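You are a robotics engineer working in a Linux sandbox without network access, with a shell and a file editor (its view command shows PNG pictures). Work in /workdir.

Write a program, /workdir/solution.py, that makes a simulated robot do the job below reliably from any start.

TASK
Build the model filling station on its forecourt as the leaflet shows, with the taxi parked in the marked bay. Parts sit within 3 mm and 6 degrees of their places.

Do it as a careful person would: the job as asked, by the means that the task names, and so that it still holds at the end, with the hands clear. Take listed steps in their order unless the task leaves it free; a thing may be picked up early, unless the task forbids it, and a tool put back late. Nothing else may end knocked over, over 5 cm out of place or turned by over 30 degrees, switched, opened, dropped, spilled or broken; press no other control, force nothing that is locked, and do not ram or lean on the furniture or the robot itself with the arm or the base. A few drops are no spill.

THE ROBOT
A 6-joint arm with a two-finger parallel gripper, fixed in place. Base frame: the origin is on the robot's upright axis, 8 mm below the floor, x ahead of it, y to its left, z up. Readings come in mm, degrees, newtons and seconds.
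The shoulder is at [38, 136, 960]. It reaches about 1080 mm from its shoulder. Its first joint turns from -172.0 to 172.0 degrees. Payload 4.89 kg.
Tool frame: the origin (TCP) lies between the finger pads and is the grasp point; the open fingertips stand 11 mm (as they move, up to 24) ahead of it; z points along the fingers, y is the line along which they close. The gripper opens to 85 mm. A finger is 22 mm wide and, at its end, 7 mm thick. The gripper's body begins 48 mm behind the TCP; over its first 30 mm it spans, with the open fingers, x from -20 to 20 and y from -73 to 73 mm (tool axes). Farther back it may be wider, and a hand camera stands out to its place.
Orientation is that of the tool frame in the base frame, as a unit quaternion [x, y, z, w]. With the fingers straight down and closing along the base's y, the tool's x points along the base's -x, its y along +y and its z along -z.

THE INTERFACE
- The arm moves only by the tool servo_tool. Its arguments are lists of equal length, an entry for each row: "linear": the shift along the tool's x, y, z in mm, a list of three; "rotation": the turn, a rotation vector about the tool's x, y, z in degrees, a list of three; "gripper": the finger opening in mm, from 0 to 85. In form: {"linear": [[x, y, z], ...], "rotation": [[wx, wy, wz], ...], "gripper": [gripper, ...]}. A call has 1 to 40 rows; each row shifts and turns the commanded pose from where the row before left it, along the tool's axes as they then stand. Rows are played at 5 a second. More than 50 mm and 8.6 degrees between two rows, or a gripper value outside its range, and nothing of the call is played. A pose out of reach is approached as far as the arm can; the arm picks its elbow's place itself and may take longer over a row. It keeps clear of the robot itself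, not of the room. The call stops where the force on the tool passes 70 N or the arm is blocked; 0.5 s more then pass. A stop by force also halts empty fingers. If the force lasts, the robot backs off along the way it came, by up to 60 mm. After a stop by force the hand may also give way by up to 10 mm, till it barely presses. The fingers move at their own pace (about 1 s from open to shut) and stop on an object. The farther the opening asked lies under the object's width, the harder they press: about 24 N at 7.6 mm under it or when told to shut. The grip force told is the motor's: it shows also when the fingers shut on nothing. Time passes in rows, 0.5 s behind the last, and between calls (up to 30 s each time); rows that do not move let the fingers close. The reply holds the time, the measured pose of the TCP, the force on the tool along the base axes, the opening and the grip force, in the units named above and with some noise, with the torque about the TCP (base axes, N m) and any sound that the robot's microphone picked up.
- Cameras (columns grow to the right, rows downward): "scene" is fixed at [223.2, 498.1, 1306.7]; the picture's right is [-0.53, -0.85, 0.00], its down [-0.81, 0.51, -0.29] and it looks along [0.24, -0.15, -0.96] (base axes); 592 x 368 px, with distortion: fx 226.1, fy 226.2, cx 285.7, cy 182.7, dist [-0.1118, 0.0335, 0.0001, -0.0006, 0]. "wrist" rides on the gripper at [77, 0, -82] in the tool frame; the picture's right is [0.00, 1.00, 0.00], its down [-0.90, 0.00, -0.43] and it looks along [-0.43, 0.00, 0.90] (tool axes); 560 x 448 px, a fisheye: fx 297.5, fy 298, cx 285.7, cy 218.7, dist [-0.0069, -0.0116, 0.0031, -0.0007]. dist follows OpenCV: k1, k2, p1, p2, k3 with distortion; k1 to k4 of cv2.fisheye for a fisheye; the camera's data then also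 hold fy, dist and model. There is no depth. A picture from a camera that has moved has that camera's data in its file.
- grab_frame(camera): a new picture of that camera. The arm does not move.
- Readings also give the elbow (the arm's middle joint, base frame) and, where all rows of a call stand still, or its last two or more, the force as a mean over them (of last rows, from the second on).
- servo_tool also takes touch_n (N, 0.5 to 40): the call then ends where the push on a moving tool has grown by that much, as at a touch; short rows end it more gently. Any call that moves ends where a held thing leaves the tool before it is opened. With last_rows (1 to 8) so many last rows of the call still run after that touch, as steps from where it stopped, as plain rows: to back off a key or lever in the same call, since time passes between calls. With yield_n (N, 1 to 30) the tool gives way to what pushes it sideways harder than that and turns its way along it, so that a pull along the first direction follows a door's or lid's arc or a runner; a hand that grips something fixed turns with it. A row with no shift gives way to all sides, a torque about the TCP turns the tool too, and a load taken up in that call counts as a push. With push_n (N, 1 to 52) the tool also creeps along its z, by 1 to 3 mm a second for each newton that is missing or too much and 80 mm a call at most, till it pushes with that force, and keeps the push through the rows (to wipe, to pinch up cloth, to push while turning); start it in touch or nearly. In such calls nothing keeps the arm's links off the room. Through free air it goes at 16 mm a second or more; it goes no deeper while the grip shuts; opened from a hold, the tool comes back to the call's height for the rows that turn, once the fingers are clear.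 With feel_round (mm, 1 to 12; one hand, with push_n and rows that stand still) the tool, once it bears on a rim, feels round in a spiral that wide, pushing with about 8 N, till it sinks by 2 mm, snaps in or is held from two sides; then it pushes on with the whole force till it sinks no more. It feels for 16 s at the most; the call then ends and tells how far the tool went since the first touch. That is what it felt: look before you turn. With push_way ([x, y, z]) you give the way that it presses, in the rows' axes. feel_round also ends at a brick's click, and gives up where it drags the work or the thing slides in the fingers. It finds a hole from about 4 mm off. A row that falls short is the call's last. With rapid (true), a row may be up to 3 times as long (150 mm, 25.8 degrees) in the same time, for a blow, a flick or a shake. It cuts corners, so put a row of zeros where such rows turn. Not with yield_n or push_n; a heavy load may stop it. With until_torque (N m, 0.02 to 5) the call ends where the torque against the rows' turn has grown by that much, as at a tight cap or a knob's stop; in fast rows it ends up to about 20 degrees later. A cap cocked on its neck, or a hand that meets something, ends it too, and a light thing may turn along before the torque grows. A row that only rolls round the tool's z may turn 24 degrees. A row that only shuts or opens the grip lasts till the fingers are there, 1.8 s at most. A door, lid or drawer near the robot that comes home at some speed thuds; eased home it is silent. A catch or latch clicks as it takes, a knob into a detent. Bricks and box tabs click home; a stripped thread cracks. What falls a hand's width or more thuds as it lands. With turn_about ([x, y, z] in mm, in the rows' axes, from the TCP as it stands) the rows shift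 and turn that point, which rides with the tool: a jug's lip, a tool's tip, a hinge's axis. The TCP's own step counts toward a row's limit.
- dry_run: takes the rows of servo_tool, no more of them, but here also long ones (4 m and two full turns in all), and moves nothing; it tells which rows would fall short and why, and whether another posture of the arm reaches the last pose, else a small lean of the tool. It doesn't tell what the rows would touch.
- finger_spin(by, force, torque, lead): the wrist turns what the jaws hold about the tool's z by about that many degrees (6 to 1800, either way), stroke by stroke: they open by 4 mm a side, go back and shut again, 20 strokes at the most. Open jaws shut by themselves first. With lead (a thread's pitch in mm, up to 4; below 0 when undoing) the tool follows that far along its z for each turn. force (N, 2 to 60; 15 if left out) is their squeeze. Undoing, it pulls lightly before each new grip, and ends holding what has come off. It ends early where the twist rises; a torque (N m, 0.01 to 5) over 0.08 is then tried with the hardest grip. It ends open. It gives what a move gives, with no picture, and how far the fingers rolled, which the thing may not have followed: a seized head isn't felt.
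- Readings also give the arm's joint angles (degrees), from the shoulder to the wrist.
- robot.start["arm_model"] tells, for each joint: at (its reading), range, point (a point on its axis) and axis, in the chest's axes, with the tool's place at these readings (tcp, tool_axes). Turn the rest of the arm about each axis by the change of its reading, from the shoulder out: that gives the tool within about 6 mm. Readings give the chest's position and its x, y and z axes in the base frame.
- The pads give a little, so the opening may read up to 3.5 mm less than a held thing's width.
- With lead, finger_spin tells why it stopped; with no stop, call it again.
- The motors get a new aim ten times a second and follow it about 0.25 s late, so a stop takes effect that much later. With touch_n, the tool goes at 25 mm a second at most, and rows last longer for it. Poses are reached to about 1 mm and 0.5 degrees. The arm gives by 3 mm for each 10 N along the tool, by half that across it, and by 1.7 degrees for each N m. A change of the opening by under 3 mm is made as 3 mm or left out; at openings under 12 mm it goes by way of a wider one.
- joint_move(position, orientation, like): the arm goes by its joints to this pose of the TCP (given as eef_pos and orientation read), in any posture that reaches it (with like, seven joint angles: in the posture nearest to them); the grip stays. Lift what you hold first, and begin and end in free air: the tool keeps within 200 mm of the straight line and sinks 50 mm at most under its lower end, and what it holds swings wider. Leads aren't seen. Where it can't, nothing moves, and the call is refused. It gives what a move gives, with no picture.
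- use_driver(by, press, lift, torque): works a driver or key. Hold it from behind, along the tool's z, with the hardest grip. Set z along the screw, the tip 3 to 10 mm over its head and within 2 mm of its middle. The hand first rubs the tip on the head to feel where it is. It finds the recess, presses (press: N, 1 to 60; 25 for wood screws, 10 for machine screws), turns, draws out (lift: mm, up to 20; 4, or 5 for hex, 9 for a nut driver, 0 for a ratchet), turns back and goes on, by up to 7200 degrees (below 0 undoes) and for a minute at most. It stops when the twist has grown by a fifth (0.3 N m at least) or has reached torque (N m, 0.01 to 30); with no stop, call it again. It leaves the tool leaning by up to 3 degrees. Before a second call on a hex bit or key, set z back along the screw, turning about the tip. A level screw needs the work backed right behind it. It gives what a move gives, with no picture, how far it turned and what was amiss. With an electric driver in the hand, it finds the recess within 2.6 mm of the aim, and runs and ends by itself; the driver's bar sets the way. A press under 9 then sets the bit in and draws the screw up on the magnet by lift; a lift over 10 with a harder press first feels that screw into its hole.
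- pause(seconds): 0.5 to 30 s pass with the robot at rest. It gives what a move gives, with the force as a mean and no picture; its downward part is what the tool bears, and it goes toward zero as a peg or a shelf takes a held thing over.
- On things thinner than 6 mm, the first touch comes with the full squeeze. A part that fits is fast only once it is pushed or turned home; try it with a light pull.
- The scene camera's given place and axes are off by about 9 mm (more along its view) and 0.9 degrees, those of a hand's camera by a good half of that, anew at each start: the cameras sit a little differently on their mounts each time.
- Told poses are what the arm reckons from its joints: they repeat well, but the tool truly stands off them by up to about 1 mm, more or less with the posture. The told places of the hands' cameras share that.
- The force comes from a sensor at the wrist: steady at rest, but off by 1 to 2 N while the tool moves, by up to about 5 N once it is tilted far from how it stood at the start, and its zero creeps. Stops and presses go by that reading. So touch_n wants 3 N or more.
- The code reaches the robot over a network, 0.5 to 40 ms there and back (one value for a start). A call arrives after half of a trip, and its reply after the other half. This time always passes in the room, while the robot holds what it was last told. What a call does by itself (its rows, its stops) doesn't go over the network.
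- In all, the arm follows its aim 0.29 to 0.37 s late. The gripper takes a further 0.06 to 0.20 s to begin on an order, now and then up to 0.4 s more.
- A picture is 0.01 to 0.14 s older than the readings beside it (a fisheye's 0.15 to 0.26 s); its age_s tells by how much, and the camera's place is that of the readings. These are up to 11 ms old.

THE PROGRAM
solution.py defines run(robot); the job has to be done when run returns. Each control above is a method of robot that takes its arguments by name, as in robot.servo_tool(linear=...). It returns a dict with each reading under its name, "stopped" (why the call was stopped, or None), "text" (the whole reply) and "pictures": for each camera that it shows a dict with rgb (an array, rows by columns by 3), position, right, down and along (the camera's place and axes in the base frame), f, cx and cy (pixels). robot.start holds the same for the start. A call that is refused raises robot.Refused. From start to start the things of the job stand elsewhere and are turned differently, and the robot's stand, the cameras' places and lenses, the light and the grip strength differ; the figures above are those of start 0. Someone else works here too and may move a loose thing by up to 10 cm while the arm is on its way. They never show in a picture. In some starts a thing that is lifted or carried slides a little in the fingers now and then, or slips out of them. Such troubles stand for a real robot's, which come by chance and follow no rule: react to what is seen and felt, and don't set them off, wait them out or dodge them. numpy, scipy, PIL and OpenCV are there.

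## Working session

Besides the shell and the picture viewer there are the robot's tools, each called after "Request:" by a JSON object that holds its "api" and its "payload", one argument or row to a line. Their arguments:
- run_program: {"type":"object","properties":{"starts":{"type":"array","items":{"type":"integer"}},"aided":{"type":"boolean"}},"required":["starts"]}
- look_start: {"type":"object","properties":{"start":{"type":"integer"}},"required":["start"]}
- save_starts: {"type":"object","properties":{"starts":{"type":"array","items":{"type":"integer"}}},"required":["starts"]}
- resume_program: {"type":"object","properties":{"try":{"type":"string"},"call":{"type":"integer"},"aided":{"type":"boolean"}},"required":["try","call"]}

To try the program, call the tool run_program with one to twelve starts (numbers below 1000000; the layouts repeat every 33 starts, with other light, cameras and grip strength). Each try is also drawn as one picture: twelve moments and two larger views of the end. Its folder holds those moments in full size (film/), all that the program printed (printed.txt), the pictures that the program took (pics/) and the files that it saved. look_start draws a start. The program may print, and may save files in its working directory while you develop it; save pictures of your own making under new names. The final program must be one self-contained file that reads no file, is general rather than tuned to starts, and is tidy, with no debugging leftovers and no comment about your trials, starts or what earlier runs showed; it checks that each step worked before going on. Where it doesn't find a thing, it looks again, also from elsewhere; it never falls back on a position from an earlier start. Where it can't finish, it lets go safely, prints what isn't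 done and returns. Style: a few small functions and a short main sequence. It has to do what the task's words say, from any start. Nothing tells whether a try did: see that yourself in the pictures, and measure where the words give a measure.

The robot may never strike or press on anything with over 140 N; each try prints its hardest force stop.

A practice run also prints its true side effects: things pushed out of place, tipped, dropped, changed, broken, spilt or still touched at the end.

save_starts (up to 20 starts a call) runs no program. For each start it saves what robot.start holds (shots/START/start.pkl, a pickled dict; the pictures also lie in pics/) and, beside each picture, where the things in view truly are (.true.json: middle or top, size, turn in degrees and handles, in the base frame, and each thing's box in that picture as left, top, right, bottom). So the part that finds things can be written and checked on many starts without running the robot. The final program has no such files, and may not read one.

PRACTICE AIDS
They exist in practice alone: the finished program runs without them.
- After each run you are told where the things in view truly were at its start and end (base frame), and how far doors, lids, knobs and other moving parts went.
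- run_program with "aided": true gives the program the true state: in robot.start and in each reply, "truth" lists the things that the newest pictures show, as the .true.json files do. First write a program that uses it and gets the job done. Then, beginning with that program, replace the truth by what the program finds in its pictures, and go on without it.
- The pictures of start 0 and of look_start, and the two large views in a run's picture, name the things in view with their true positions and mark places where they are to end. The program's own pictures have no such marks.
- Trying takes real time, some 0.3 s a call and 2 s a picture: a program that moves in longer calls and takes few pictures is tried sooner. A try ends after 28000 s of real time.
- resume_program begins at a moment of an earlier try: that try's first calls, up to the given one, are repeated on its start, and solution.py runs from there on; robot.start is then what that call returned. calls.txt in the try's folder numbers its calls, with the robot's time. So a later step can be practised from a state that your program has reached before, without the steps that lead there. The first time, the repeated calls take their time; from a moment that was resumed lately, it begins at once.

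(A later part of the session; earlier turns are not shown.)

View /workdir/dev/m.png

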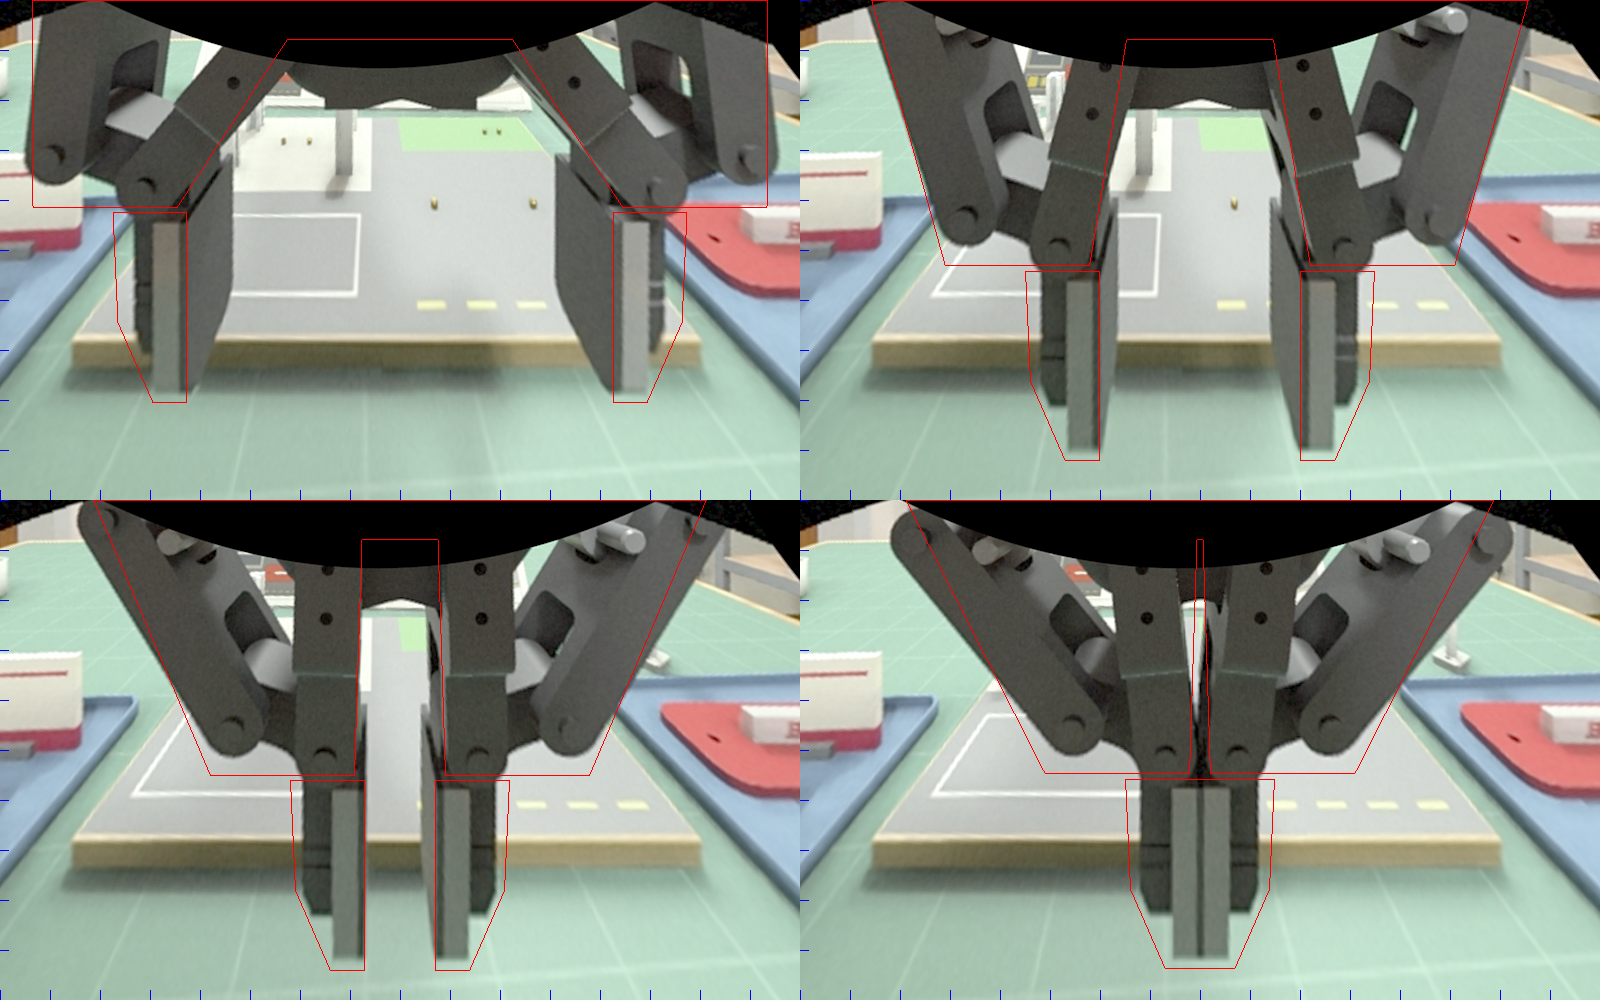

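```bash
cd /workdir && ls -la . src dev runs | head -100 && cat src/a_geometry.py
```

```text
.:
total 36
drwxr-xr-x  8 agent agent 4096 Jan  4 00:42 .
drwxr-xr-x 22 root  root  4096 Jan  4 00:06 ..
drwxr-xr-x  2 agent agent 4096 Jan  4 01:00 dev
drwxr-xr-x  2 agent agent 4096 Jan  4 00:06 pics
drwxr-xr-x 16 agent agent 4096 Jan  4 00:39 runs
drwxr-xr-x 18 agent agent 4096 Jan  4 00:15 shots
-rw-r--r--  1 agent agent 2529 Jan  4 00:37 solution.py
drwxr-xr-x  2 agent agent 4096 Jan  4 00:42 src
drwxr-xr-x  3 agent agent 4096 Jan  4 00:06 start0

dev:
total 8372
drwxr-xr-x 2 agent agent    4096 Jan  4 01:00 .
drwxr-xr-x 8 agent agent    4096 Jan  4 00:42 ..
-rw-r--r-- 1 agent agent    2344 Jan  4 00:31 ba0.py
-rw-r--r-- 1 agent agent    1870 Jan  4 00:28 base.py
-rw-r--r-- 1 agent agent    3362 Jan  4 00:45 cal.pkl
-rw-r--r-- 1 agent agent    2160 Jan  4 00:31 cam.py
-rw-r--r-- 1 agent agent 1758411 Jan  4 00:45 col.pkl
-rw-r--r-- 1 agent agent    3169 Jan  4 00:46 dims.py
-rw-r--r-- 1 agent agent     626 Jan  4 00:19 e1.py
-rw-r--r-- 1 agent agent     496 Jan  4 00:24 e2.py
-rw-r--r-- 1 agent agent    1391 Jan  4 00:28 e3.py
-rw-r--r-- 1 agent agent    1533 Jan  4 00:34 e4.py
-rw-r--r-- 1 agent agent     659 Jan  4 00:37 e5.py
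-rw-r--r-- 1 agent agent    1776 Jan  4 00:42 lib.py
-rw-r--r-- 1 agent agent 1848701 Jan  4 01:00 m.png
-rw-r--r-- 1 agent agent 2085324 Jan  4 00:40 m2.png
-rw-r--r-- 1 agent agent 2700274 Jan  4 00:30 m3.png
-rw-r--r-- 1 agent agent    3327 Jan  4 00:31 meas.py
-rw-r--r-- 1 agent agent     956 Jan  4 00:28 mont.py
-rw-r--r-- 1 agent agent   44729 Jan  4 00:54 p.out
-rw-r--r-- 1 agent agent   24308 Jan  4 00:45 pos.pkl
-rw-r--r-- 1 agent agent     914 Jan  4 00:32 reach.py
-rw-r--r-- 1 agent agent     451 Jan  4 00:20 show.py
-rw-r--r-- 1 agent agent     547 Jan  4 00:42 t1.py
-rw-r--r-- 1 agent agent     618 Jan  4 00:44 t2.py
-rw-r--r-- 1 agent agent     732 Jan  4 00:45 t3.py
-rw-r--r-- 1 agent agent    2092 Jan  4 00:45 t4.py
-rw-r--r-- 1 agent agent    1493 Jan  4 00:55 t5.py
-rw-r--r-- 1 agent agent     842 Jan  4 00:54 t6.py
-rw-r--r-- 1 agent agent     790 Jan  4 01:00 t7.py

runs:
total 64
drwxr-xr-x 16 agent agent 4096 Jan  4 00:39 .
drwxr-xr-x  8 agent agent 4096 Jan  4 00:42 ..
drwxr-xr-x  3 agent agent 4096 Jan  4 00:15 002_start1
drwxr-xr-x  4 agent agent 4096 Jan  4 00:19 003_start0
drwxr-xr-x  4 agent agent 4096 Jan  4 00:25 004_start0
drwxr-xr-x  4 agent agent 4096 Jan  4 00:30 005_start0
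drwxr-xr-x  4 agent agent 4096 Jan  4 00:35 006_start11
drwxr-xr-x  4 agent agent 4096 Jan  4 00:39 007_start1
drwxr-xr-x  4 agent agent 4096 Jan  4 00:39 007_start12
drwxr-xr-x  4 agent agent 4096 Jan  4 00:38 007_start14
drwxr-xr-x  4 agent agent 4096 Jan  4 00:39 007_start2
drwxr-xr-x  4 agent agent 4096 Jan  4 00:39 007_start3
drwxr-xr-x  4 agent agent 4096 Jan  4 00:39 007_start5
drwxr-xr-x  4 agent agent 4096 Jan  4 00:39 007_start6
drwxr-xr-x  4 agent agent 4096 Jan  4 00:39 007_start8
drwxr-xr-x  4 agent agent 4096 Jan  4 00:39 007_start9

src:
total 44
drwxr-xr-x 2 agent agent  4096 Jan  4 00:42 .
drwxr-xr-x 8 agent agent  4096 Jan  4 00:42 ..
-rw-r--r-- 1 agent agent  9134 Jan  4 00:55 a_geometry.py
-rw-r--r-- 1 agent agent  4702 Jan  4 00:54 b_models.py
-rw-r--r-- 1 agent agent 12961 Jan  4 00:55 c_vision.py
"""Builds the model filling station and parks the taxi in its bay.

Every part is modelled as a few coloured convex solids. The hand camera is calibrated on the
forecourt, parts are found by colour and measured by their edges, and each one is aimed by a
picture that shows both the held part and its place.
"""
from collections import namedtuple
from functools import lru_cache
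from itertools import product

import cv2
import numpy as np
from numpy.linalg import inv, norm
from scipy.ndimage import distance_transform_edt, rotate
from scipy.spatial import ConvexHull
from scipy.spatial.transform import Rotation


# ---------------------------------------------------------------- poses (mm, degrees, 4 x 4)

def frame(rotation, position):
    T = np.eye(4)
    T[:3, :3], T[:3, 3] = rotation.as_matrix(), position
    return T


def pose(x=0, y=0, z=0, yaw=0, pitch=0, roll=0):
    return frame(Rotation.from_euler("ZYX", [yaw, pitch, roll], degrees=True), [x, y, z])


def motion(step):
    """The pose for a shift (first three numbers) and a rotation vector (last three)."""
    return frame(Rotation.from_rotvec(step[3:6], degrees=True), step[:3])


def between(a, b):
    """Shift and rotation vector that lead from pose a to pose b, in a's axes."""
    T = inv(a) @ b
    return np.r_[T[:3, 3], Rotation.from_matrix(T[:3, :3]).as_rotvec(degrees=True)]


def carry(T, points):
    return np.asarray(points) @ T[:3, :3].T + T[:3, 3]


def raised(T, height):
    return pose(z=height) @ T


def bearing(vector):
    return np.degrees(np.arctan2(vector[1], vector[0]))


def unit(vectors):
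    return vectors / (norm(vectors, axis=-1, keepdims=True) + 1e-9)


def thinned(items, most):
    return items[np.linspace(0, len(items) - 1, min(most, len(items))).astype(int)]


# ---------------------------------------------------------------- shapes

# A typical RGB value, then the ranges of redness, yellowness and brightness (log ratios).
PALETTE = {
    "white": ((225, 225, 220), (-0.05, 0.08), (-0.07, 0.14), (4.7, 6.0)),
    "cream": ((205, 200, 180), (-0.03, 0.10), (-0.03, 0.20), (4.6, 6.0)),
    "grey": ((175, 175, 175), (-0.04, 0.04), (-0.06, 0.06), (4.6, 5.6)),
    "slate": ((105, 108, 118), (-0.06, 0.02), (-0.13, 0.02), (4.2, 5.15)),
    "black": ((35, 35, 40), (-0.30, 0.40), (-0.40, 0.30), (0.0, 4.5)),
    "red": ((190, 55, 60), (0.20, 2.00), (0.00, 0.80), (3.8, 5.5)),
    "yellow": ((225, 210, 100), (-0.03, 0.20), (0.25, 2.00), (4.6, 6.0)),
    "brass": ((150, 125, 55), (0.02, 0.30), (0.15, 1.50), (4.0, 5.5)),
    "brown": ((115, 80, 55), (0.10, 0.36), (0.10, 0.60), (3.8, 5.15)),
    "green": ((35, 105, 70), (-1.00, -0.28), (-0.35, 0.15), (3.8, 5.05)),
    "lawn": ((170, 220, 140), (-0.35, -0.08), (0.17, 0.45), (4.8, 6.0)),
    "teal": ((40, 125, 135), (-1.20, -0.27), (-0.70, -0.10), (3.8, 5.1)),
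    "navy": ((45, 65, 135), (-0.50, -0.10), (-1.20, -0.42), (3.8, 5.0)),
    "glass": ((110, 135, 150), (-0.25, 0.02), (-0.30, 0.10), (4.2, 5.3)),
    "wood": ((190, 165, 110), (0.00, 0.20), (0.15, 0.60), (4.0, 5.5)),
}
COLOURS = list(PALETTE)
RGB = np.array([entry[0] for entry in PALETTE.values()], float)
MAT = (110, 155, 130)
BACKDROP, BEVELLED = -1, COLOURS.index("wood")


def block(colour, length, width, bottom, top, x=0, y=0, rounding=0):
    """An upright prism with rounded corners, as (colour, corner points)."""
    arc = np.radians(np.linspace(0, 90, 1 if not rounding else 4 if rounding < 4 else 6))
    quarter = np.c_[length / 2 + rounding * (np.cos(arc) - 1), width / 2 + rounding * (np.sin(arc) - 1)]
    return colour, np.array([[x + sx * u, y + sy * v, z] for u, v in quarter
                             for sx, sy, z in product((-1, 1), (-1, 1), (bottom, top))])


def rod(colour, diameter, bottom, top, x=0, y=0):
    return block(colour, diameter, diameter, bottom, top, x, y, diameter / 2)


def wrap(*solids):
    """One convex solid round several."""
    return solids[0][0], np.vstack([corners for _, corners in solids])


def peg(diameter, bottom, top, x, y=0, colour="brass"):
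    return wrap(rod(colour, diameter, bottom, top - 1.5, x, y), rod(colour, diameter - 2.5, bottom, top, x, y))


def hull_edges(hull, spacing):
    """Points along the true edges of a convex hull, each with its edge's direction."""
    found = []
    for i, k in product(range(len(hull.simplices)), range(3)):
        j = hull.neighbors[i, k]
        if j > i and hull.equations[i, :3] @ hull.equations[j, :3] < 0.9999:
            a, b = hull.points[np.delete(hull.simplices[i], k)]
            count = max(1, round(norm(b - a) / spacing))
            found += [np.r_[a + (b - a) * (n + 0.5) / count, unit(b - a)] for n in range(count)]
    return found


class Shape:
    """A body made of coloured convex solids, which looks the same after a turn by period degrees."""

    def __init__(self, solids, spacing=3, period=180):
        self.period = period
        hulls = [ConvexHull(np.unique(corners.round(6), axis=0)) for _, corners in solids]
        planes = [np.unique(hull.equations.round(4), axis=0) for hull in hulls]
        counts = [len(p) for p in planes]
        self.planes = np.vstack(planes)
        self.first = np.cumsum([0] + counts[:-1])
        self.owner = np.repeat(np.arange(len(solids)), counts)
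        self.colours = np.array([COLOURS.index(colour) for colour, _ in solids])
        self.corners = np.vstack([hull.points for hull in hulls])
        edges = np.array([edge for hull in hulls for edge in hull_edges(hull, spacing)])
        edges = edges[self.distance(edges[:, :3]) > -0.05]
        self.points, self.tangents = edges[:, :3], edges[:, 3:]
        self.middle = (self.corners.min(0) + self.corners.max(0)) / 2
        self.radius = norm(self.corners - self.middle, axis=1).max()

    def distance(self, points):
        """About how far each point lies outside the body (below 0 inside)."""
        heights = points @ self.planes[:, :3].T + self.planes[:, 3]
        return np.maximum.reduceat(heights, self.first, axis=1).min(1)

    def cast(self, eye, points):
        """Follows sight lines through points: mm from each point to the hit, its colour and normal."""
        slope = unit(points - eye) @ self.planes[:, :3].T + 1e-12
        depth = -(self.planes[:, :3] @ eye + self.planes[:, 3]) / slope
        entering = np.where(slope < 0, depth, 0)
        near = np.maximum.reduceat(entering, self.first, axis=1)
        far = np.minimum.reduceat(np.where(slope > 0, depth, 1e6), self.first, axis=1)
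        near[near >= far] = 1e6
        solid, hit = near.argmin(1), near.min(1)
        plane = (entering * (self.owner == solid[:, None])).argmax(1)
        return (hit - norm(points - eye, axis=1), np.where(hit < 1e6, self.colours[solid], BACKDROP),
                self.planes[plane, :3])

    def outline(self, eye, most=700):
        """The edges that show from eye: points, directions across them, colours on both sides."""
        some = thinned(np.arange(len(self.points)), most)
        some = some[self.cast(eye, self.points[some])[0] > -0.3]
        points = self.points[some]
        across = unit(np.cross(self.tangents[some], points - eye))
        (d1, c1, n1), (d2, c2, n2) = (self.cast(eye, points + side * across) for side in (-0.04, 0.04))
        shows = (c1 != c2) | (c1 != BACKDROP) & ((abs(d1 - d2) > 4) | ((n1 * n2).sum(1) < 0.6))
        return points[shows], across[shows], c1[shows], c2[shows]

    def stencil(self, eye, most=110):
        """Points over the body and in a ring round it, each with a colour and the weight of seeing it."""
        sight = unit(self.middle - eye)
        sides = np.linalg.svd(self.corners - self.middle - np.outer((self.corners - self.middle) @ sight, sight),
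                              full_matrices=False)[2][:2]
        spans = abs((self.corners - self.middle) @ sides.T).max(0) * 1.15 + 5
        pitch = np.sqrt(spans.prod() / 120)
        u, v = np.meshgrid(*(np.arange(-span, span, pitch) for span in spans))
        points = self.middle + np.c_[u.ravel(), v.ravel()] @ sides
        depth, colours, _ = self.cast(eye, points)
        on = colours != BACKDROP
        gap, nearest = distance_transform_edt(~on.reshape(u.shape), return_indices=True)
        nearest = np.ravel_multi_index(nearest, u.shape).ravel()
        points, colours = points + unit(points - eye) * depth[nearest, None], colours[nearest]
        inner, ring = thinned(np.flatnonzero(on), most), thinned(np.flatnonzero((gap > 1) & (gap < 2.1)), most // 2)
        weights = np.bincount(colours[inner])[colours[inner]] ** -0.4
        chosen = np.r_[inner, ring]
        return points[chosen], colours[chosen], np.r_[weights / weights.sum(), np.full(len(ring), -0.6 / len(ring))]

    def resting(self, pitch, roll):
        """The pose in which the body comes to rest on z = 0, middle over the origin, after a tumble."""
        turn = pose(pitch=pitch, roll=roll) @ pose(*-self.middle)
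        faces = ConvexHull(carry(turn, self.corners)).equations
        face = faces[(faces[:, 2] / faces[:, 3]).argmax()]
        return frame(Rotation.align_vectors([[0, 0, -1]], [face[:3]])[0], [0, 0, -face[3]]) @ turn
```

```bash
cd /workdir && cat src/b_models.py && cat src/c_vision.py
```

```text
DECK = 16
SHOP_X, SHOP_Y = 78, 48
ISLAND_X, ISLAND_Y = -72, -22
BAY_X, BAY_Y = 75, -54


def post_solids(sx, sy):
    """A corner post of the shop with its two slots."""
    return [block("white", length, width, DECK, 70, SHOP_X + sx * x, SHOP_Y + sy * y)
            for length, width, x, y in ((10, 10, 50, 33), (4, 4, 43, 36), (4, 4, 53, 26), (4, 4, 43, 26))]


def forecourt_solids():
    def paint(colour, length, width, x, y):
        return block(colour, length, width, DECK - 0.3, DECK + 0.01, x, y)

    solids = [wrap(block("wood", 300, 200, 1, DECK - 1), block("wood", 298.6, 198.6, 0, DECK)),
              block("grey", 298.6, 198.6, DECK - 0.3, DECK + 0.005),
              paint("lawn", 129.4, 57.4, -84.6, 70.6), paint("white", 141.4, 105.4, 78.6, 46.6)]
    solids += [paint("yellow", 14.5, 3.2, -128 + 26 * n, -85) for n in range(5)]
    for s in (-1, 1):
        solids += [paint("white", 121, 2.4, BAY_X, BAY_Y + 25.4 * s), paint("white", 2.4, 48.4, BAY_X + 59.3 * s, BAY_Y),
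                   peg(5, DECK, DECK + 6, ISLAND_X + 35 * s, ISLAND_Y), peg(4, DECK, DECK + 6, SHOP_X + 12 * s, 52),
                   peg(4, DECK, DECK + 6, -110 + 7 * s, 68)]
        solids += post_solids(s, -1) + post_solids(s, 1)
    return solids


def wall_solids(length):
    return [block("red", length, 5, 0, 16), block("cream", length, 5, 16, 62),
            block("red", length - 10, 5.02, 50, 53)]


def window_wall_solids():
    return [block("red", 89, 5, 0, 16), block("cream", 89, 5, 48, 62), block("teal", 18, 5.02, 0.1, 48),
            block("cream", 6.5, 5, 16, 48, -41.25), block("cream", 6.5, 5, 16, 48, 41.25)]


def island_solids():
    solids = [block("white", 128, 30, 0, 8, rounding=14)]
    for s in (-1, 1):
        solids += [rod("black", 5.8, 7, 8.01, 35 * s), peg(5, 8, 15.3, 51 * s), peg(4, 8, 14.5, 22 * s), peg(4, 8, 14.5, 12 * s)]
    return solids


def pump_solids(colour):
    return [wrap(block(colour, 19.4, 13.4, 7, 35, rounding=1.5), block(colour, 17, 11, 7, 37, rounding=1.5)),
            block("black", 19.6, 13.6, 0, 7), block("white", 14, 13.9, 21, 33),
            block("black", 10, 13.92, 23.4, 26), block("black", 10, 13.92, 28, 30.6),
            wrap(rod("white", 12, 42, 47), rod("white", 8, 39.4, 49.4))]


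def sign_solids():
    colour, disc = rod("navy", 33.6, -3.9, 3.9)
    return [(colour, carry(pose(z=76.6, roll=90), disc)), block("white", 28, 20, 0, 7, rounding=3), rod("white", 7.6, 7, 61),
            rod("black", 4.8, 6, 7.01, -7), rod("black", 4.8, 6, 7.01, 7)]


def taxi_solids():
    return [wrap(block("yellow", 102, 38, 5, 16, rounding=3), block("yellow", 94, 34, 5, 20, -2, rounding=3)),
            wrap(block("glass", 50, 32, 19, 20, -8.5), block("glass", 22, 29, 19, 30.3, -7)),
            block("yellow", 23, 30.5, 30.3, 31.3, -7), block("white", 6, 12, 31.3, 34.5, -7)]


FORECOURT = Shape(forecourt_solids(), spacing=6, period=360)
COUNTER = Shape([block("brown", 40, 14, 0, 25), block("brass", 9, 7, 25, 31)], spacing=2)
LONG_WALL, SHORT_WALL = Shape(wall_solids(89), spacing=2), Shape(wall_solids(55), spacing=2)
WINDOW_WALL = Shape(window_wall_solids(), spacing=2)
ROOF = Shape([block("slate", 90, 56, 0, 7), block("slate", 120, 86, 7, 11), block("white", 72, 8, 11, 30)])
ISLAND = Shape(island_solids())
GREEN_PUMP, YELLOW_PUMP = Shape(pump_solids("green"), spacing=2), Shape(pump_solids("yellow"), spacing=2)
COLUMN = Shape([wrap(rod("red", 19.6, 0, 9), rod("red", 12, 0, 12)), rod("white", 11.6, 12, 73),
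                peg(5, 73, 80, 0, colour="white")], period=15)
CANOPY = Shape([block("red", 136, 60, 0, 8, rounding=14), block("white", 60, 8, 8, 26),
                rod("black", 5.8, 7, 8.01, -51), rod("black", 5.8, 7, 8.01, 51)])
SIGN, TAXI = Shape(sign_solids()), Shape(taxi_solids(), period=360)


def tip_length(opening):
    """How far the fingertips stand ahead of the TCP: the fingers swing on 57 mm links."""
    return np.sqrt(57.15 ** 2 - (opening / 2 - 5.5) ** 2) - 33


@lru_cache(maxsize=None)
def hand_shape(opening, margin=0):
    """The gripper in the tool frame, grown by a margin."""
    gap, tip = opening / 2, tip_length(opening)

    def slab(half_x, inner, outer, z, side):
        return block("black", 2 * (half_x + margin), outer - inner + 2 * margin, z - 0.1, z + margin, 0, side * (inner + outer) / 2)

    solids = [block("black", 64 + 2 * margin, 80, -100, -62 + margin)]
    for s in (-1, 1):
        solids += [wrap(slab(11, gap, gap + 7, tip, s), slab(11, gap, gap + 14, tip - 16, s), slab(11, gap, gap + 15, tip - 38, s)),
                   wrap(slab(19, gap + 2, gap + 31, tip - 39, s), slab(20, min(gap, 12), gap / 4 + 63, -78, s))]
    return Shape(solids, spacing=100)


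# ---------------------------------------------------------------- pictures

def tool_pose(reading):
    return frame(Rotation.from_quat(reading["orientation"]), reading["eef_pos"])


def camera_pose(picture):
    axes = np.array([picture["right"], picture["down"], picture["along"]]).T
    return frame(Rotation.from_matrix(axes), picture["position"])


def sample(image, pixels):
    """Bilinear look-up of an (n, m, 2) array of pixel places."""
    return cv2.remap(image, pixels.astype(np.float32), None, cv2.INTER_LINEAR)


class View:
    """A picture of the hand camera with the poses of the tool and of the camera."""

    def __init__(self, picture, tool, opening, mount, gains):
        self.picture, self.tool, self.opening, self.mount = picture, tool, opening, mount
        self.rgb = cv2.GaussianBlur(picture["rgb"].astype(np.float32), (0, 0), 0.7)
        self.gains, self.maps = gains, {}

    @property
    def camera(self):
        return self.tool @ self.mount

    def project(self, points):
        """Pixels of points given in the camera's frame."""
        p, (x, y, z) = self.picture, np.moveaxis(points, -1, 0)
        k1, k2, k3, k4 = map(float, p["dist"][:4])
        radius = np.sqrt(x * x + y * y + 1e-9)
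        angle = np.minimum(np.arctan2(radius, z), 1.5)
        square = angle * angle
        scale = angle * (1 + square * (k1 + square * (k2 + square * (k3 + square * k4)))) / radius
        return np.stack([x * scale * p["f"] + p["cx"], y * scale * p["fy"] + p["cy"]], -1)

    def shows(self, points, screens=()):
        """Which points (camera frame) are in the picture, hidden by neither the gripper nor a screen."""
        pixels, size = self.project(points), np.array(self.rgb.shape[1::-1])
        seen = ((pixels > 6) & (pixels < size - 7)).all(1) & (unit(points)[:, 2] > 0.58)
        for shape, place in [(hand_shape(round(self.opening), 1.5), self.tool), *screens]:
            T = inv(place) @ self.camera
            passing = seen & (norm(np.cross(unit(points), carry(inv(T), shape.middle)), axis=1) < shape.radius)
            seen[passing] = shape.cast(T[:3, 3], carry(T, points[passing]))[0] > 0
        return seen

    def likeness(self, colour):
        """For each pixel, from 0 to 1, how well it fits one of the palette's colours."""
        if colour not in self.maps:
            r, g, b = np.log(self.rgb * self.gains + 20).transpose(2, 0, 1)
            ranges = zip((r - g, (r + g) / 2 - b, (r + g + b) / 3), PALETTE[COLOURS[colour]][1:], (0.05, 0.07, 0.2))
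            excess = sum(((x - np.clip(x, *limits)) / soft) ** 2 for x, limits, soft in ranges)
            self.maps[colour] = cv2.GaussianBlur(np.exp(-excess).astype(np.float32), (0, 0), 0.7)
        return self.maps[colour]


# ---------------------------------------------------------------- measuring by edges

Edges = namedtuple("Edges", "points pixels normals weights")
Fit = namedtuple("Fit", "values spread support")


def find_edges(view, shape, T, reach, screens=()):
    """Seeks each visible edge of a shape within reach pixels; T is its pose in the camera's frame."""
    points, across, before, after = shape.outline(inv(T)[:3, 3], 1500)
    keep = view.shows(carry(T, points), screens)
    points, across, before, after = points[keep], across[keep], before[keep], after[keep]
    pixels = view.project(carry(T, points))
    if not len(points):
        return Edges(points, pixels, pixels, np.zeros(0))
    normals = unit(view.project(carry(T, points + 0.1 * across)) - pixels)
    offsets = np.arange(-reach - 1, reach + 1.1, 0.5)
    line = pixels[:, None] + offsets[:, None] * normals[:, None]
    profile = sum(sample(view.rgb, line + k * normals[:, None, ::-1] * [1, -1]) for k in (-1, 0, 1)) / 3
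    change = profile[:, 2:] - profile[:, :-2]
    strength = norm(change, axis=2)
    expected = (RGB[after] - RGB[before]) * ((before != BACKDROP) & (after != BACKDROP))[:, None]
    right_way = (change * expected[:, None]).sum(2) >= 0
    left, middle, right = strength[:, :-2], strength[:, 1:-1], strength[:, 2:]
    peaks = (middle >= left) & (middle > right) & (middle > 4) & right_way[:, 1:-1]
    merit = peaks * middle * np.exp(-(offsets[2:-2] / reach) ** 2)
    best = np.arange(len(points)), merit.argmax(1)
    fraction = 0.5 * (left - right)[best] / np.minimum((left + right - 2 * middle)[best], -1e-3)
    shift = offsets[2:-2][best[1]] + 0.5 * np.clip(fraction, -1, 1)
    crisp = np.where((before == BEVELLED) | (after == BEVELLED), 0.1, 1)
    return Edges(points, pixels + shift[:, None] * normals, normals, crisp * peaks[best] * np.minimum(middle[best] / 18, 1))


def fit(shape, views, placing, slack, reaches=(5, 3, 2), screens=()):
    """Fits the numbers that placing(values, view) turns into a shape's pose in a view's camera.

    They start at zero and are believed to lie within slack of it. The support is the share
    of the edges that were found where the result puts them.
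    """
    values, belief = np.zeros(len(slack)), np.diag(1 / np.square(slack))
    for reach in reaches:
        found = [find_edges(v, shape, placing(values, v), reach, screens) for v in views]
        strength = np.concatenate([e.weights for e in found])

        def misses(x):
            return np.concatenate([((v.project(carry(placing(x, v), e.points)) - e.pixels) * e.normals).sum(1)
                                   for v, e in zip(views, found)])

        start = misses(values)
        slopes = np.array([misses(values + step) - start for step in 0.01 * np.eye(len(values))]).T / 0.01
        step = np.zeros(len(values))
        for scale in np.geomspace(reach, reach / 4, 8):
            weights = strength / (1 + ((start + slopes @ step) / scale) ** 2)
            normal = slopes.T * weights @ slopes + belief
            step = -np.linalg.solve(normal, slopes.T * weights @ start + belief @ values)
        values = values + step
    support = ((abs(misses(values)) < 1.2) & (strength > 0)).sum() / max(len(strength), 20)
    return Fit(values, np.sqrt(np.diag(inv(normal))), support)


LEVEL = [10, 10, 1.5, 0.01, 0.01, 10]


def measure(shape, place, views, slack=LEVEL, **options):
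    """Refines the pose of something that stands still; slack is along and about the base's axes."""
    pivot = pose(*carry(place, shape.middle))

    def moved(values):
        return pivot @ motion(values) @ inv(pivot) @ place

    result = fit(shape, views, lambda values, view: inv(view.camera) @ moved(values), slack, **options)
    return moved(result.values), result.support


def calibrate(views, court):
    """The camera's true mount and the forecourt's pose, from views of it from several sides."""
    result = fit(FORECOURT, views, lambda x, view: inv(view.camera @ motion(x[6:])) @ court @ motion(x),
                 [20, 20, 20, 0.05, 0.05, 5, 4, 4, 4, 0.6, 0.6, 0.6], reaches=(12, 8, 5, 3, 2, 2))
    return views[0].mount @ motion(result.values[6:]), court @ motion(result.values), result.support


# ---------------------------------------------------------------- searching by colour

UPRIGHT = [(0, 0)]
TUMBLED = [(0, 90), (0, -90), (90, 0), (0, 180)]


def colour_match(view, shape, place, shifts=np.zeros((1, 3)), screens=()):
    """How well a view's colours fit a shape at each shift from place, and the share of it in sight."""
    points, colours, weights = shape.stencil((inv(place) @ view.camera)[:3, 3])
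    points = carry(inv(view.camera) @ place, points)
    weights = weights * view.shows(points, screens)
    pixels = view.project(np.float32(points) + np.float32(shifts @ view.camera[:3, :3])[:, None])
    total = sum(sample(view.likeness(c), pixels[:, colours == c]) @ weights[colours == c] for c in set(colours))
    share = weights[weights > 0].sum()
    return total / max(share, 0.7), share


def quality(shape, place, views, screens=()):
    """How surely a shape stands at place, by colours and edges together; None if no view shows it."""
    marks = []
    for view in views:
        match, share = colour_match(view, shape, place, screens=screens)
        if share > 0.45:
            T = inv(view.camera) @ place
            edges = find_edges(view, shape, T, 3, screens)
            hits = edges.weights * (norm(view.project(carry(T, edges.points)) - edges.pixels, axis=1) < 1.3)
            marks.append((match[0] * max(share, 0.7) / share * (hits > 0).sum() / max(len(hits), 1), share / norm(T[:3, 3]) ** 2))
    return np.average([m for m, _ in marks], weights=[w for _, w in marks]) if marks else None


def likely_spots(view, shape, spots, rest):
    """The spots where the view shows one of the shape's colours, with its first colour close by."""
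    middles = carry(inv(view.camera), spots + carry(rest, shape.middle))
    seen = view.shows(middles)
    if not seen.any():
        return spots[seen]
    at = tuple(view.project(middles[seen]).round().astype(int).T[::-1])
    span = int(2 * shape.radius * view.picture["f"] / np.percentile(norm(middles[seen], axis=1), 20))
    covered = cv2.dilate(np.max([view.likeness(c) for c in set(shape.colours)], axis=0), np.ones((5, 5)))
    nearby = cv2.dilate(view.likeness(shape.colours[0]), np.ones((span, span)))
    return spots[seen][(covered[at] > 0.5) & (nearby[at] > 0.6)]


def candidates(view, shape, spots, tumble, screens):
    """The best few poses of a shape that rests over one of the spots, by one view's colours."""
    rest, period = shape.resting(*tumble), 360 if any(tumble) else shape.period
    spots = likely_spots(view, shape, spots, rest)

    def scores(group, yaws):
        return np.array([colour_match(view, shape, pose(*group.mean(0), yaw) @ rest, group - group.mean(0))[0]
                         for yaw in yaws])

    rough, tiles = np.zeros(len(spots)), np.floor(spots[:, :2] / 80)
    for tile in np.unique(tiles, axis=0):
        inside = (tiles == tile).all(1)
        rough[inside] = scores(spots[inside], range(0, period, 45)).max(0)
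    for other, place in screens:
        rough[other.distance(carry(inv(place), spots + carry(rest, shape.middle))) < 6] = 0
    found, yaws = [], np.arange(0, period, np.clip(450 // shape.radius, 6, 15))
    while len(found) < 6 and rough.max(initial=0) > 0.15:
        away = norm(spots - spots[rough.argmax()], axis=1)
        group = spots[away < 10 + shape.radius / 3]
        fine = scores(group, yaws)
        turn, spot = np.unravel_index(fine.argmax(), fine.shape)
        found.append((fine.max(), pose(*group[spot], yaws[turn]) @ rest))
        rough[away < 10 + shape.radius / 3] = 0
    found.sort(key=lambda entry: -entry[0])
    return [place for score, place in found if score > 0.25 and not overlaps(shape, place, screens)][:3]


def overlaps(shape, place, others):
    """Whether a shape at place would stand in the same room as one of the others."""
    points = carry(place, (thinned(shape.points, 40) + shape.middle) / 2)
    return any((other.distance(carry(inv(T), points)) < 3).mean() > 0.3 for other, T in others)


def search(shape, views, spots, tumbles=UPRIGHT, screens=()):
    """The surest pose of a shape over the spots, with its quality."""
    found = [(0, None)]
    for view, tumble in product(views, tumbles):
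        for place in candidates(view, shape, spots, tumble, screens):
            place, _ = measure(shape, place, views, [8, 8, 3, 0.01, 0.01, 10], screens=screens)
            found.append((quality(shape, place, views, screens) or 0, place))
    return max(found, key=lambda entry: entry[0])


def area(place, xs, ys, step=3):
    return carry(place, [[x, y, 0] for x in np.arange(*xs, step) for y in np.arange(*ys, step)])


def spot_forecourt(view, centre, half=400, step=4):
    """A rough pose of the forecourt, by matching its plan to the view laid flat round centre."""
    def plan(size):
        u, v = np.meshgrid(*[np.arange(-size, size + 1, step)] * 2)
        return np.stack([u, v, np.full(u.shape, DECK)], -1)

    def tones(rgb):
        r, g, b = np.log(np.float32(rgb) + 20).transpose(2, 0, 1)
        return np.dstack([r - g, g - b, (r + g + b) / 8])

    flat = tones(sample(view.rgb, view.project(carry(inv(view.camera), plan(half) + centre))))
    colours = FORECOURT.cast(np.array([0, 0, 1e5]), plan(188).reshape(-1, 3))[1].reshape(plan(188).shape[:2])
    drawing, found = tones(np.vstack([RGB, MAT])[colours]), []
    for yaw in range(0, 360, 4):
        turned = rotate(drawing, -yaw, reshape=False, order=1, mode="nearest")
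        _, score, _, corner = cv2.minMaxLoc(cv2.matchTemplate(flat, turned, cv2.TM_CCOEFF_NORMED))
        found.append((score, *(np.array(corner) * step + 188 - half + centre[:2]), centre[2], yaw))
    return pose(*max(found)[1:])


def white_balance(view, court):
    """Channel gains that make the forecourt's asphalt grey."""
    pixels = view.project(carry(inv(view.camera), area(raised(court, DECK), (-130, 0), (-70, 30), 10)))
    asphalt = np.median(sample(view.rgb, pixels[None])[0], axis=0)
    return asphalt.mean() / asphalt
```

```bash
cd /workdir && cat dev/lib.py dev/base.py && cat dev/t5.py && cat dev/t1.py
```

```text
import glob,pickle,json,time,sys
for f in sorted(glob.glob('/workdir/src/[a-e]*.py')): exec(compile(open(f).read(),f,'exec'))
from cam import grid
np.set_printoptions(suppress=True,precision=2,linewidth=170)
NOM=frame(Rotation.from_matrix([[6.4e-4,-.90262,-.43043],[1,6.1e-4,2.1e-4],[7e-5,-.43043,.90262]]),[76.84,.44,-81.08])
def views_of(run):
    S=pickle.load(open(f'/workdir/runs/{run}/shots.pkl','rb'))
    return [View(s,camera_pose(s)@inv(NOM),s['opening'],NOM,np.ones(3)) for s in S]
SH={'model forecourt':FORECOURT,'shop counter':COUNTER,'long wall':LONG_WALL,'window wall':WINDOW_WALL,'short wall':SHORT_WALL,'shop roof':ROOF,'pump island':ISLAND,'green pump':GREEN_PUMP,'yellow pump':YELLOW_PUMP,'canopy column':COLUMN,'forecourt canopy':CANOPY,'pole sign':SIGN,'model taxi':TAXI}
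def truth(s):
    T=json.load(open(f'/workdir/shots/{s}/pics/000_scene.true.json'))['things']
    return [(t['name'],pose(*t['centre'][:2],t['foot_top_z'][0],t['yaw']+90*(t['name']=='short wall'))) for t in T if t['name'] in SH]
def draw(v,shape,place,k=4,pad=15,screens=(),size=None,found=True):
    T=inv(v.camera)@place; e=find_edges(v,shape,T,2,[(s,inv(v.camera)@P) for s,P in screens])
    c=v.project(carry(T,shape.corners)); lo=np.clip(c.min(0)-pad,0,[550,440]).astype(int); hi=np.clip(c.max(0)+pad,lo+5,[560,448]).astype(int)
    if size: k=size/max(hi-lo)
    im=cv2.resize(v.picture['rgb'][lo[1]:hi[1],lo[0]:hi[0],::-1],None,fx=k,fy=k,interpolation=cv2.INTER_CUBIC)
    for p,q,w in zip(v.project(carry(T,e.points)),e.pixels,e.weights):
        ok=w>0 and norm(p-q)<1.2
        cv2.circle(im,tuple(np.round(((p-lo+.5)*k-.5)*8).astype(int).tolist()),8,(255,0,255) if ok else (0,0,255) if w>0 else (255,255,0),-1,cv2.LINE_AA,3)
    return np.ascontiguousarray(im[::-1,::-1])
import numpy as np, cv2, pickle
from scipy.spatial.transform import Rotation as Rot
CAM_P=np.array([77.,0,-82]); 
CAM_R=np.array([[0,1,0],[-0.903,0,-0.43],[-0.43,0,0.903]]).T
def down(yaw):
    return Rot.from_euler('z',yaw,degrees=True).as_matrix()@np.diag([-1.,1,-1])
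class Arm:
    def __init__(s,robot):
        s.r=robot; s.last=robot.start; s.g=85.; s.n=0; s.shots=[]
    @property
    def p(s): return np.array(s.last['eef_pos'],float)
    @property
    def R(s): return Rot.from_quat(s.last['orientation']).as_matrix()
    def go(s,p,R=None,g=None,step=40,**kw):
        R=s.R if R is None else R
        if g is not None: s.g=g
        p0,R0=s.p,s.R
        w=Rot.from_matrix(R0.T@R).as_rotvec(degrees=True); d=np.array(p,float)-p0
        n=int(max(1,np.ceil(np.linalg.norm(d)/step),np.ceil(np.linalg.norm(w)/8)))
        lin=[((R0@Rot.from_rotvec(w*i/n,degrees=True).as_matrix()).T@d/n).tolist() for i in range(n)]
        for i in range(0,n,40):
            m=len(lin[i:i+40])
            s.last=s.r.servo_tool(linear=lin[i:i+40],rotation=[(w/n).tolist()]*m,gripper=[s.g]*m,**kw)
            if s.last['stopped']: print('stopped',s.last['text']); break

        return s.last
    def look(s,target,dist,yaw,pitch):
        """camera looks at target, heading yaw, pitch degrees off straight down"""
        R=Rot.from_euler('z',yaw,degrees=True).as_matrix()@Rot.from_euler('y',-(pitch-25.46),degrees=True).as_matrix()@np.diag([-1.,1,-1])
        c=np.array(target,float)-dist*(R@CAM_R[:,2])
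        s.go(c-R@CAM_P,R); s.last=s.r.pause(seconds=0.6)
        return s.snap()
    def snap(s,cam='wrist'):
        r=s.r.grab_frame(camera=cam)
        p=dict(r['pictures'][cam]); p['tcp']=s.p; p['toolR']=s.R; p['truth']=r.get('truth'); p['opening']=s.last['opening']
        s.shots.append(p); return p
    def save(s): pickle.dump(s.shots,open('shots.pkl','wb'))
from lib import *
cal=pickle.load(open('cal.pkl','rb')); POS=pickle.load(open('pos.pkl','rb'))
for s,(things,gains) in POS.items():
    m,c=cal[s]; V=views_of(f'007_start{s}')
    t=time.time(); P=spot_forecourt(V[0],np.array([620,600,745])); P,q=measure(FORECOURT,P,V[:1],[20,20,20,.01,.01,5],reaches=(10,6,4,2)); print(s,'court',round(q,2),between(c,P)[[0,1,2,5]],round(time.time()-t,1),end=' | ')
    for v in V: v.mount=m; v.gains=gains; v.maps={}
    t=time.time(); scr=[]
    for side,vs,names in [((150,500),V[6:8],['shop roof','model taxi','window wall','long wall','short wall','short wall','shop counter']),((-500,-150),V[8:10],['forecourt canopy','pump island','pole sign','canopy column','canopy column','green pump','yellow pump'])]:
        sp=area(raised(c,2),side,(-350,150))
        for n in names:
            q,P=search(SH[n],vs,sp,screens=scr)
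            if P is None: print(n,'NONE',end=' '); continue
            scr.append((SH[n],P)); e=min((between(T,P) for k,T in things if k==n),key=lambda e:norm(e[:3])); per=SH[n].period; ya=abs((e[5]+per/2)%per-per/2)
            print(n.split()[-1][:4],round(q,2),*(['BAD',e[[0,1,2]],round(ya)] if norm(e[:3])>2 or (ya>3 and per>20) else []),end=' ')
    print('t',round(time.time()-t,1))
    if len(sys.argv)>1: print('   false:',[(n.split()[-1][:4],round(float(search(SH[n],vs,area(raised(c,2),side,(-350,150)),screens=scr)[0]),2)) for side,vs in [((-500,-150),V[8:10]) if s%2 else ((150,500),V[6:8])] for n in list(SH)[1:]])
from lib import *
out={}
for s in [0,1,2,3,5,6,8,9,12,14]:
    V=views_of(f'007_start{s}')[:6] if s else views_of('005_start0')[:10]
    F=truth(s)[0][1]; t=time.time()
    m,c,sup=calibrate(V,F)
    for v in V: v.mount=m
    print(s,between(NOM,m),between(F,c),round(sup,2),round(time.time()-t,1),'per view std',np.std([between(c,measure(FORECOURT,c,[v],reaches=(2,2))[0]) for v in V],0)[[0,1,2,5]])
    out[s]=(m,c)
    if s==0: cv2.imwrite('m.png',grid([draw(V[i],FORECOURT,c,size=800) for i in (2,9)],2))
pickle.dump(out,open('cal.pkl','wb'))
```

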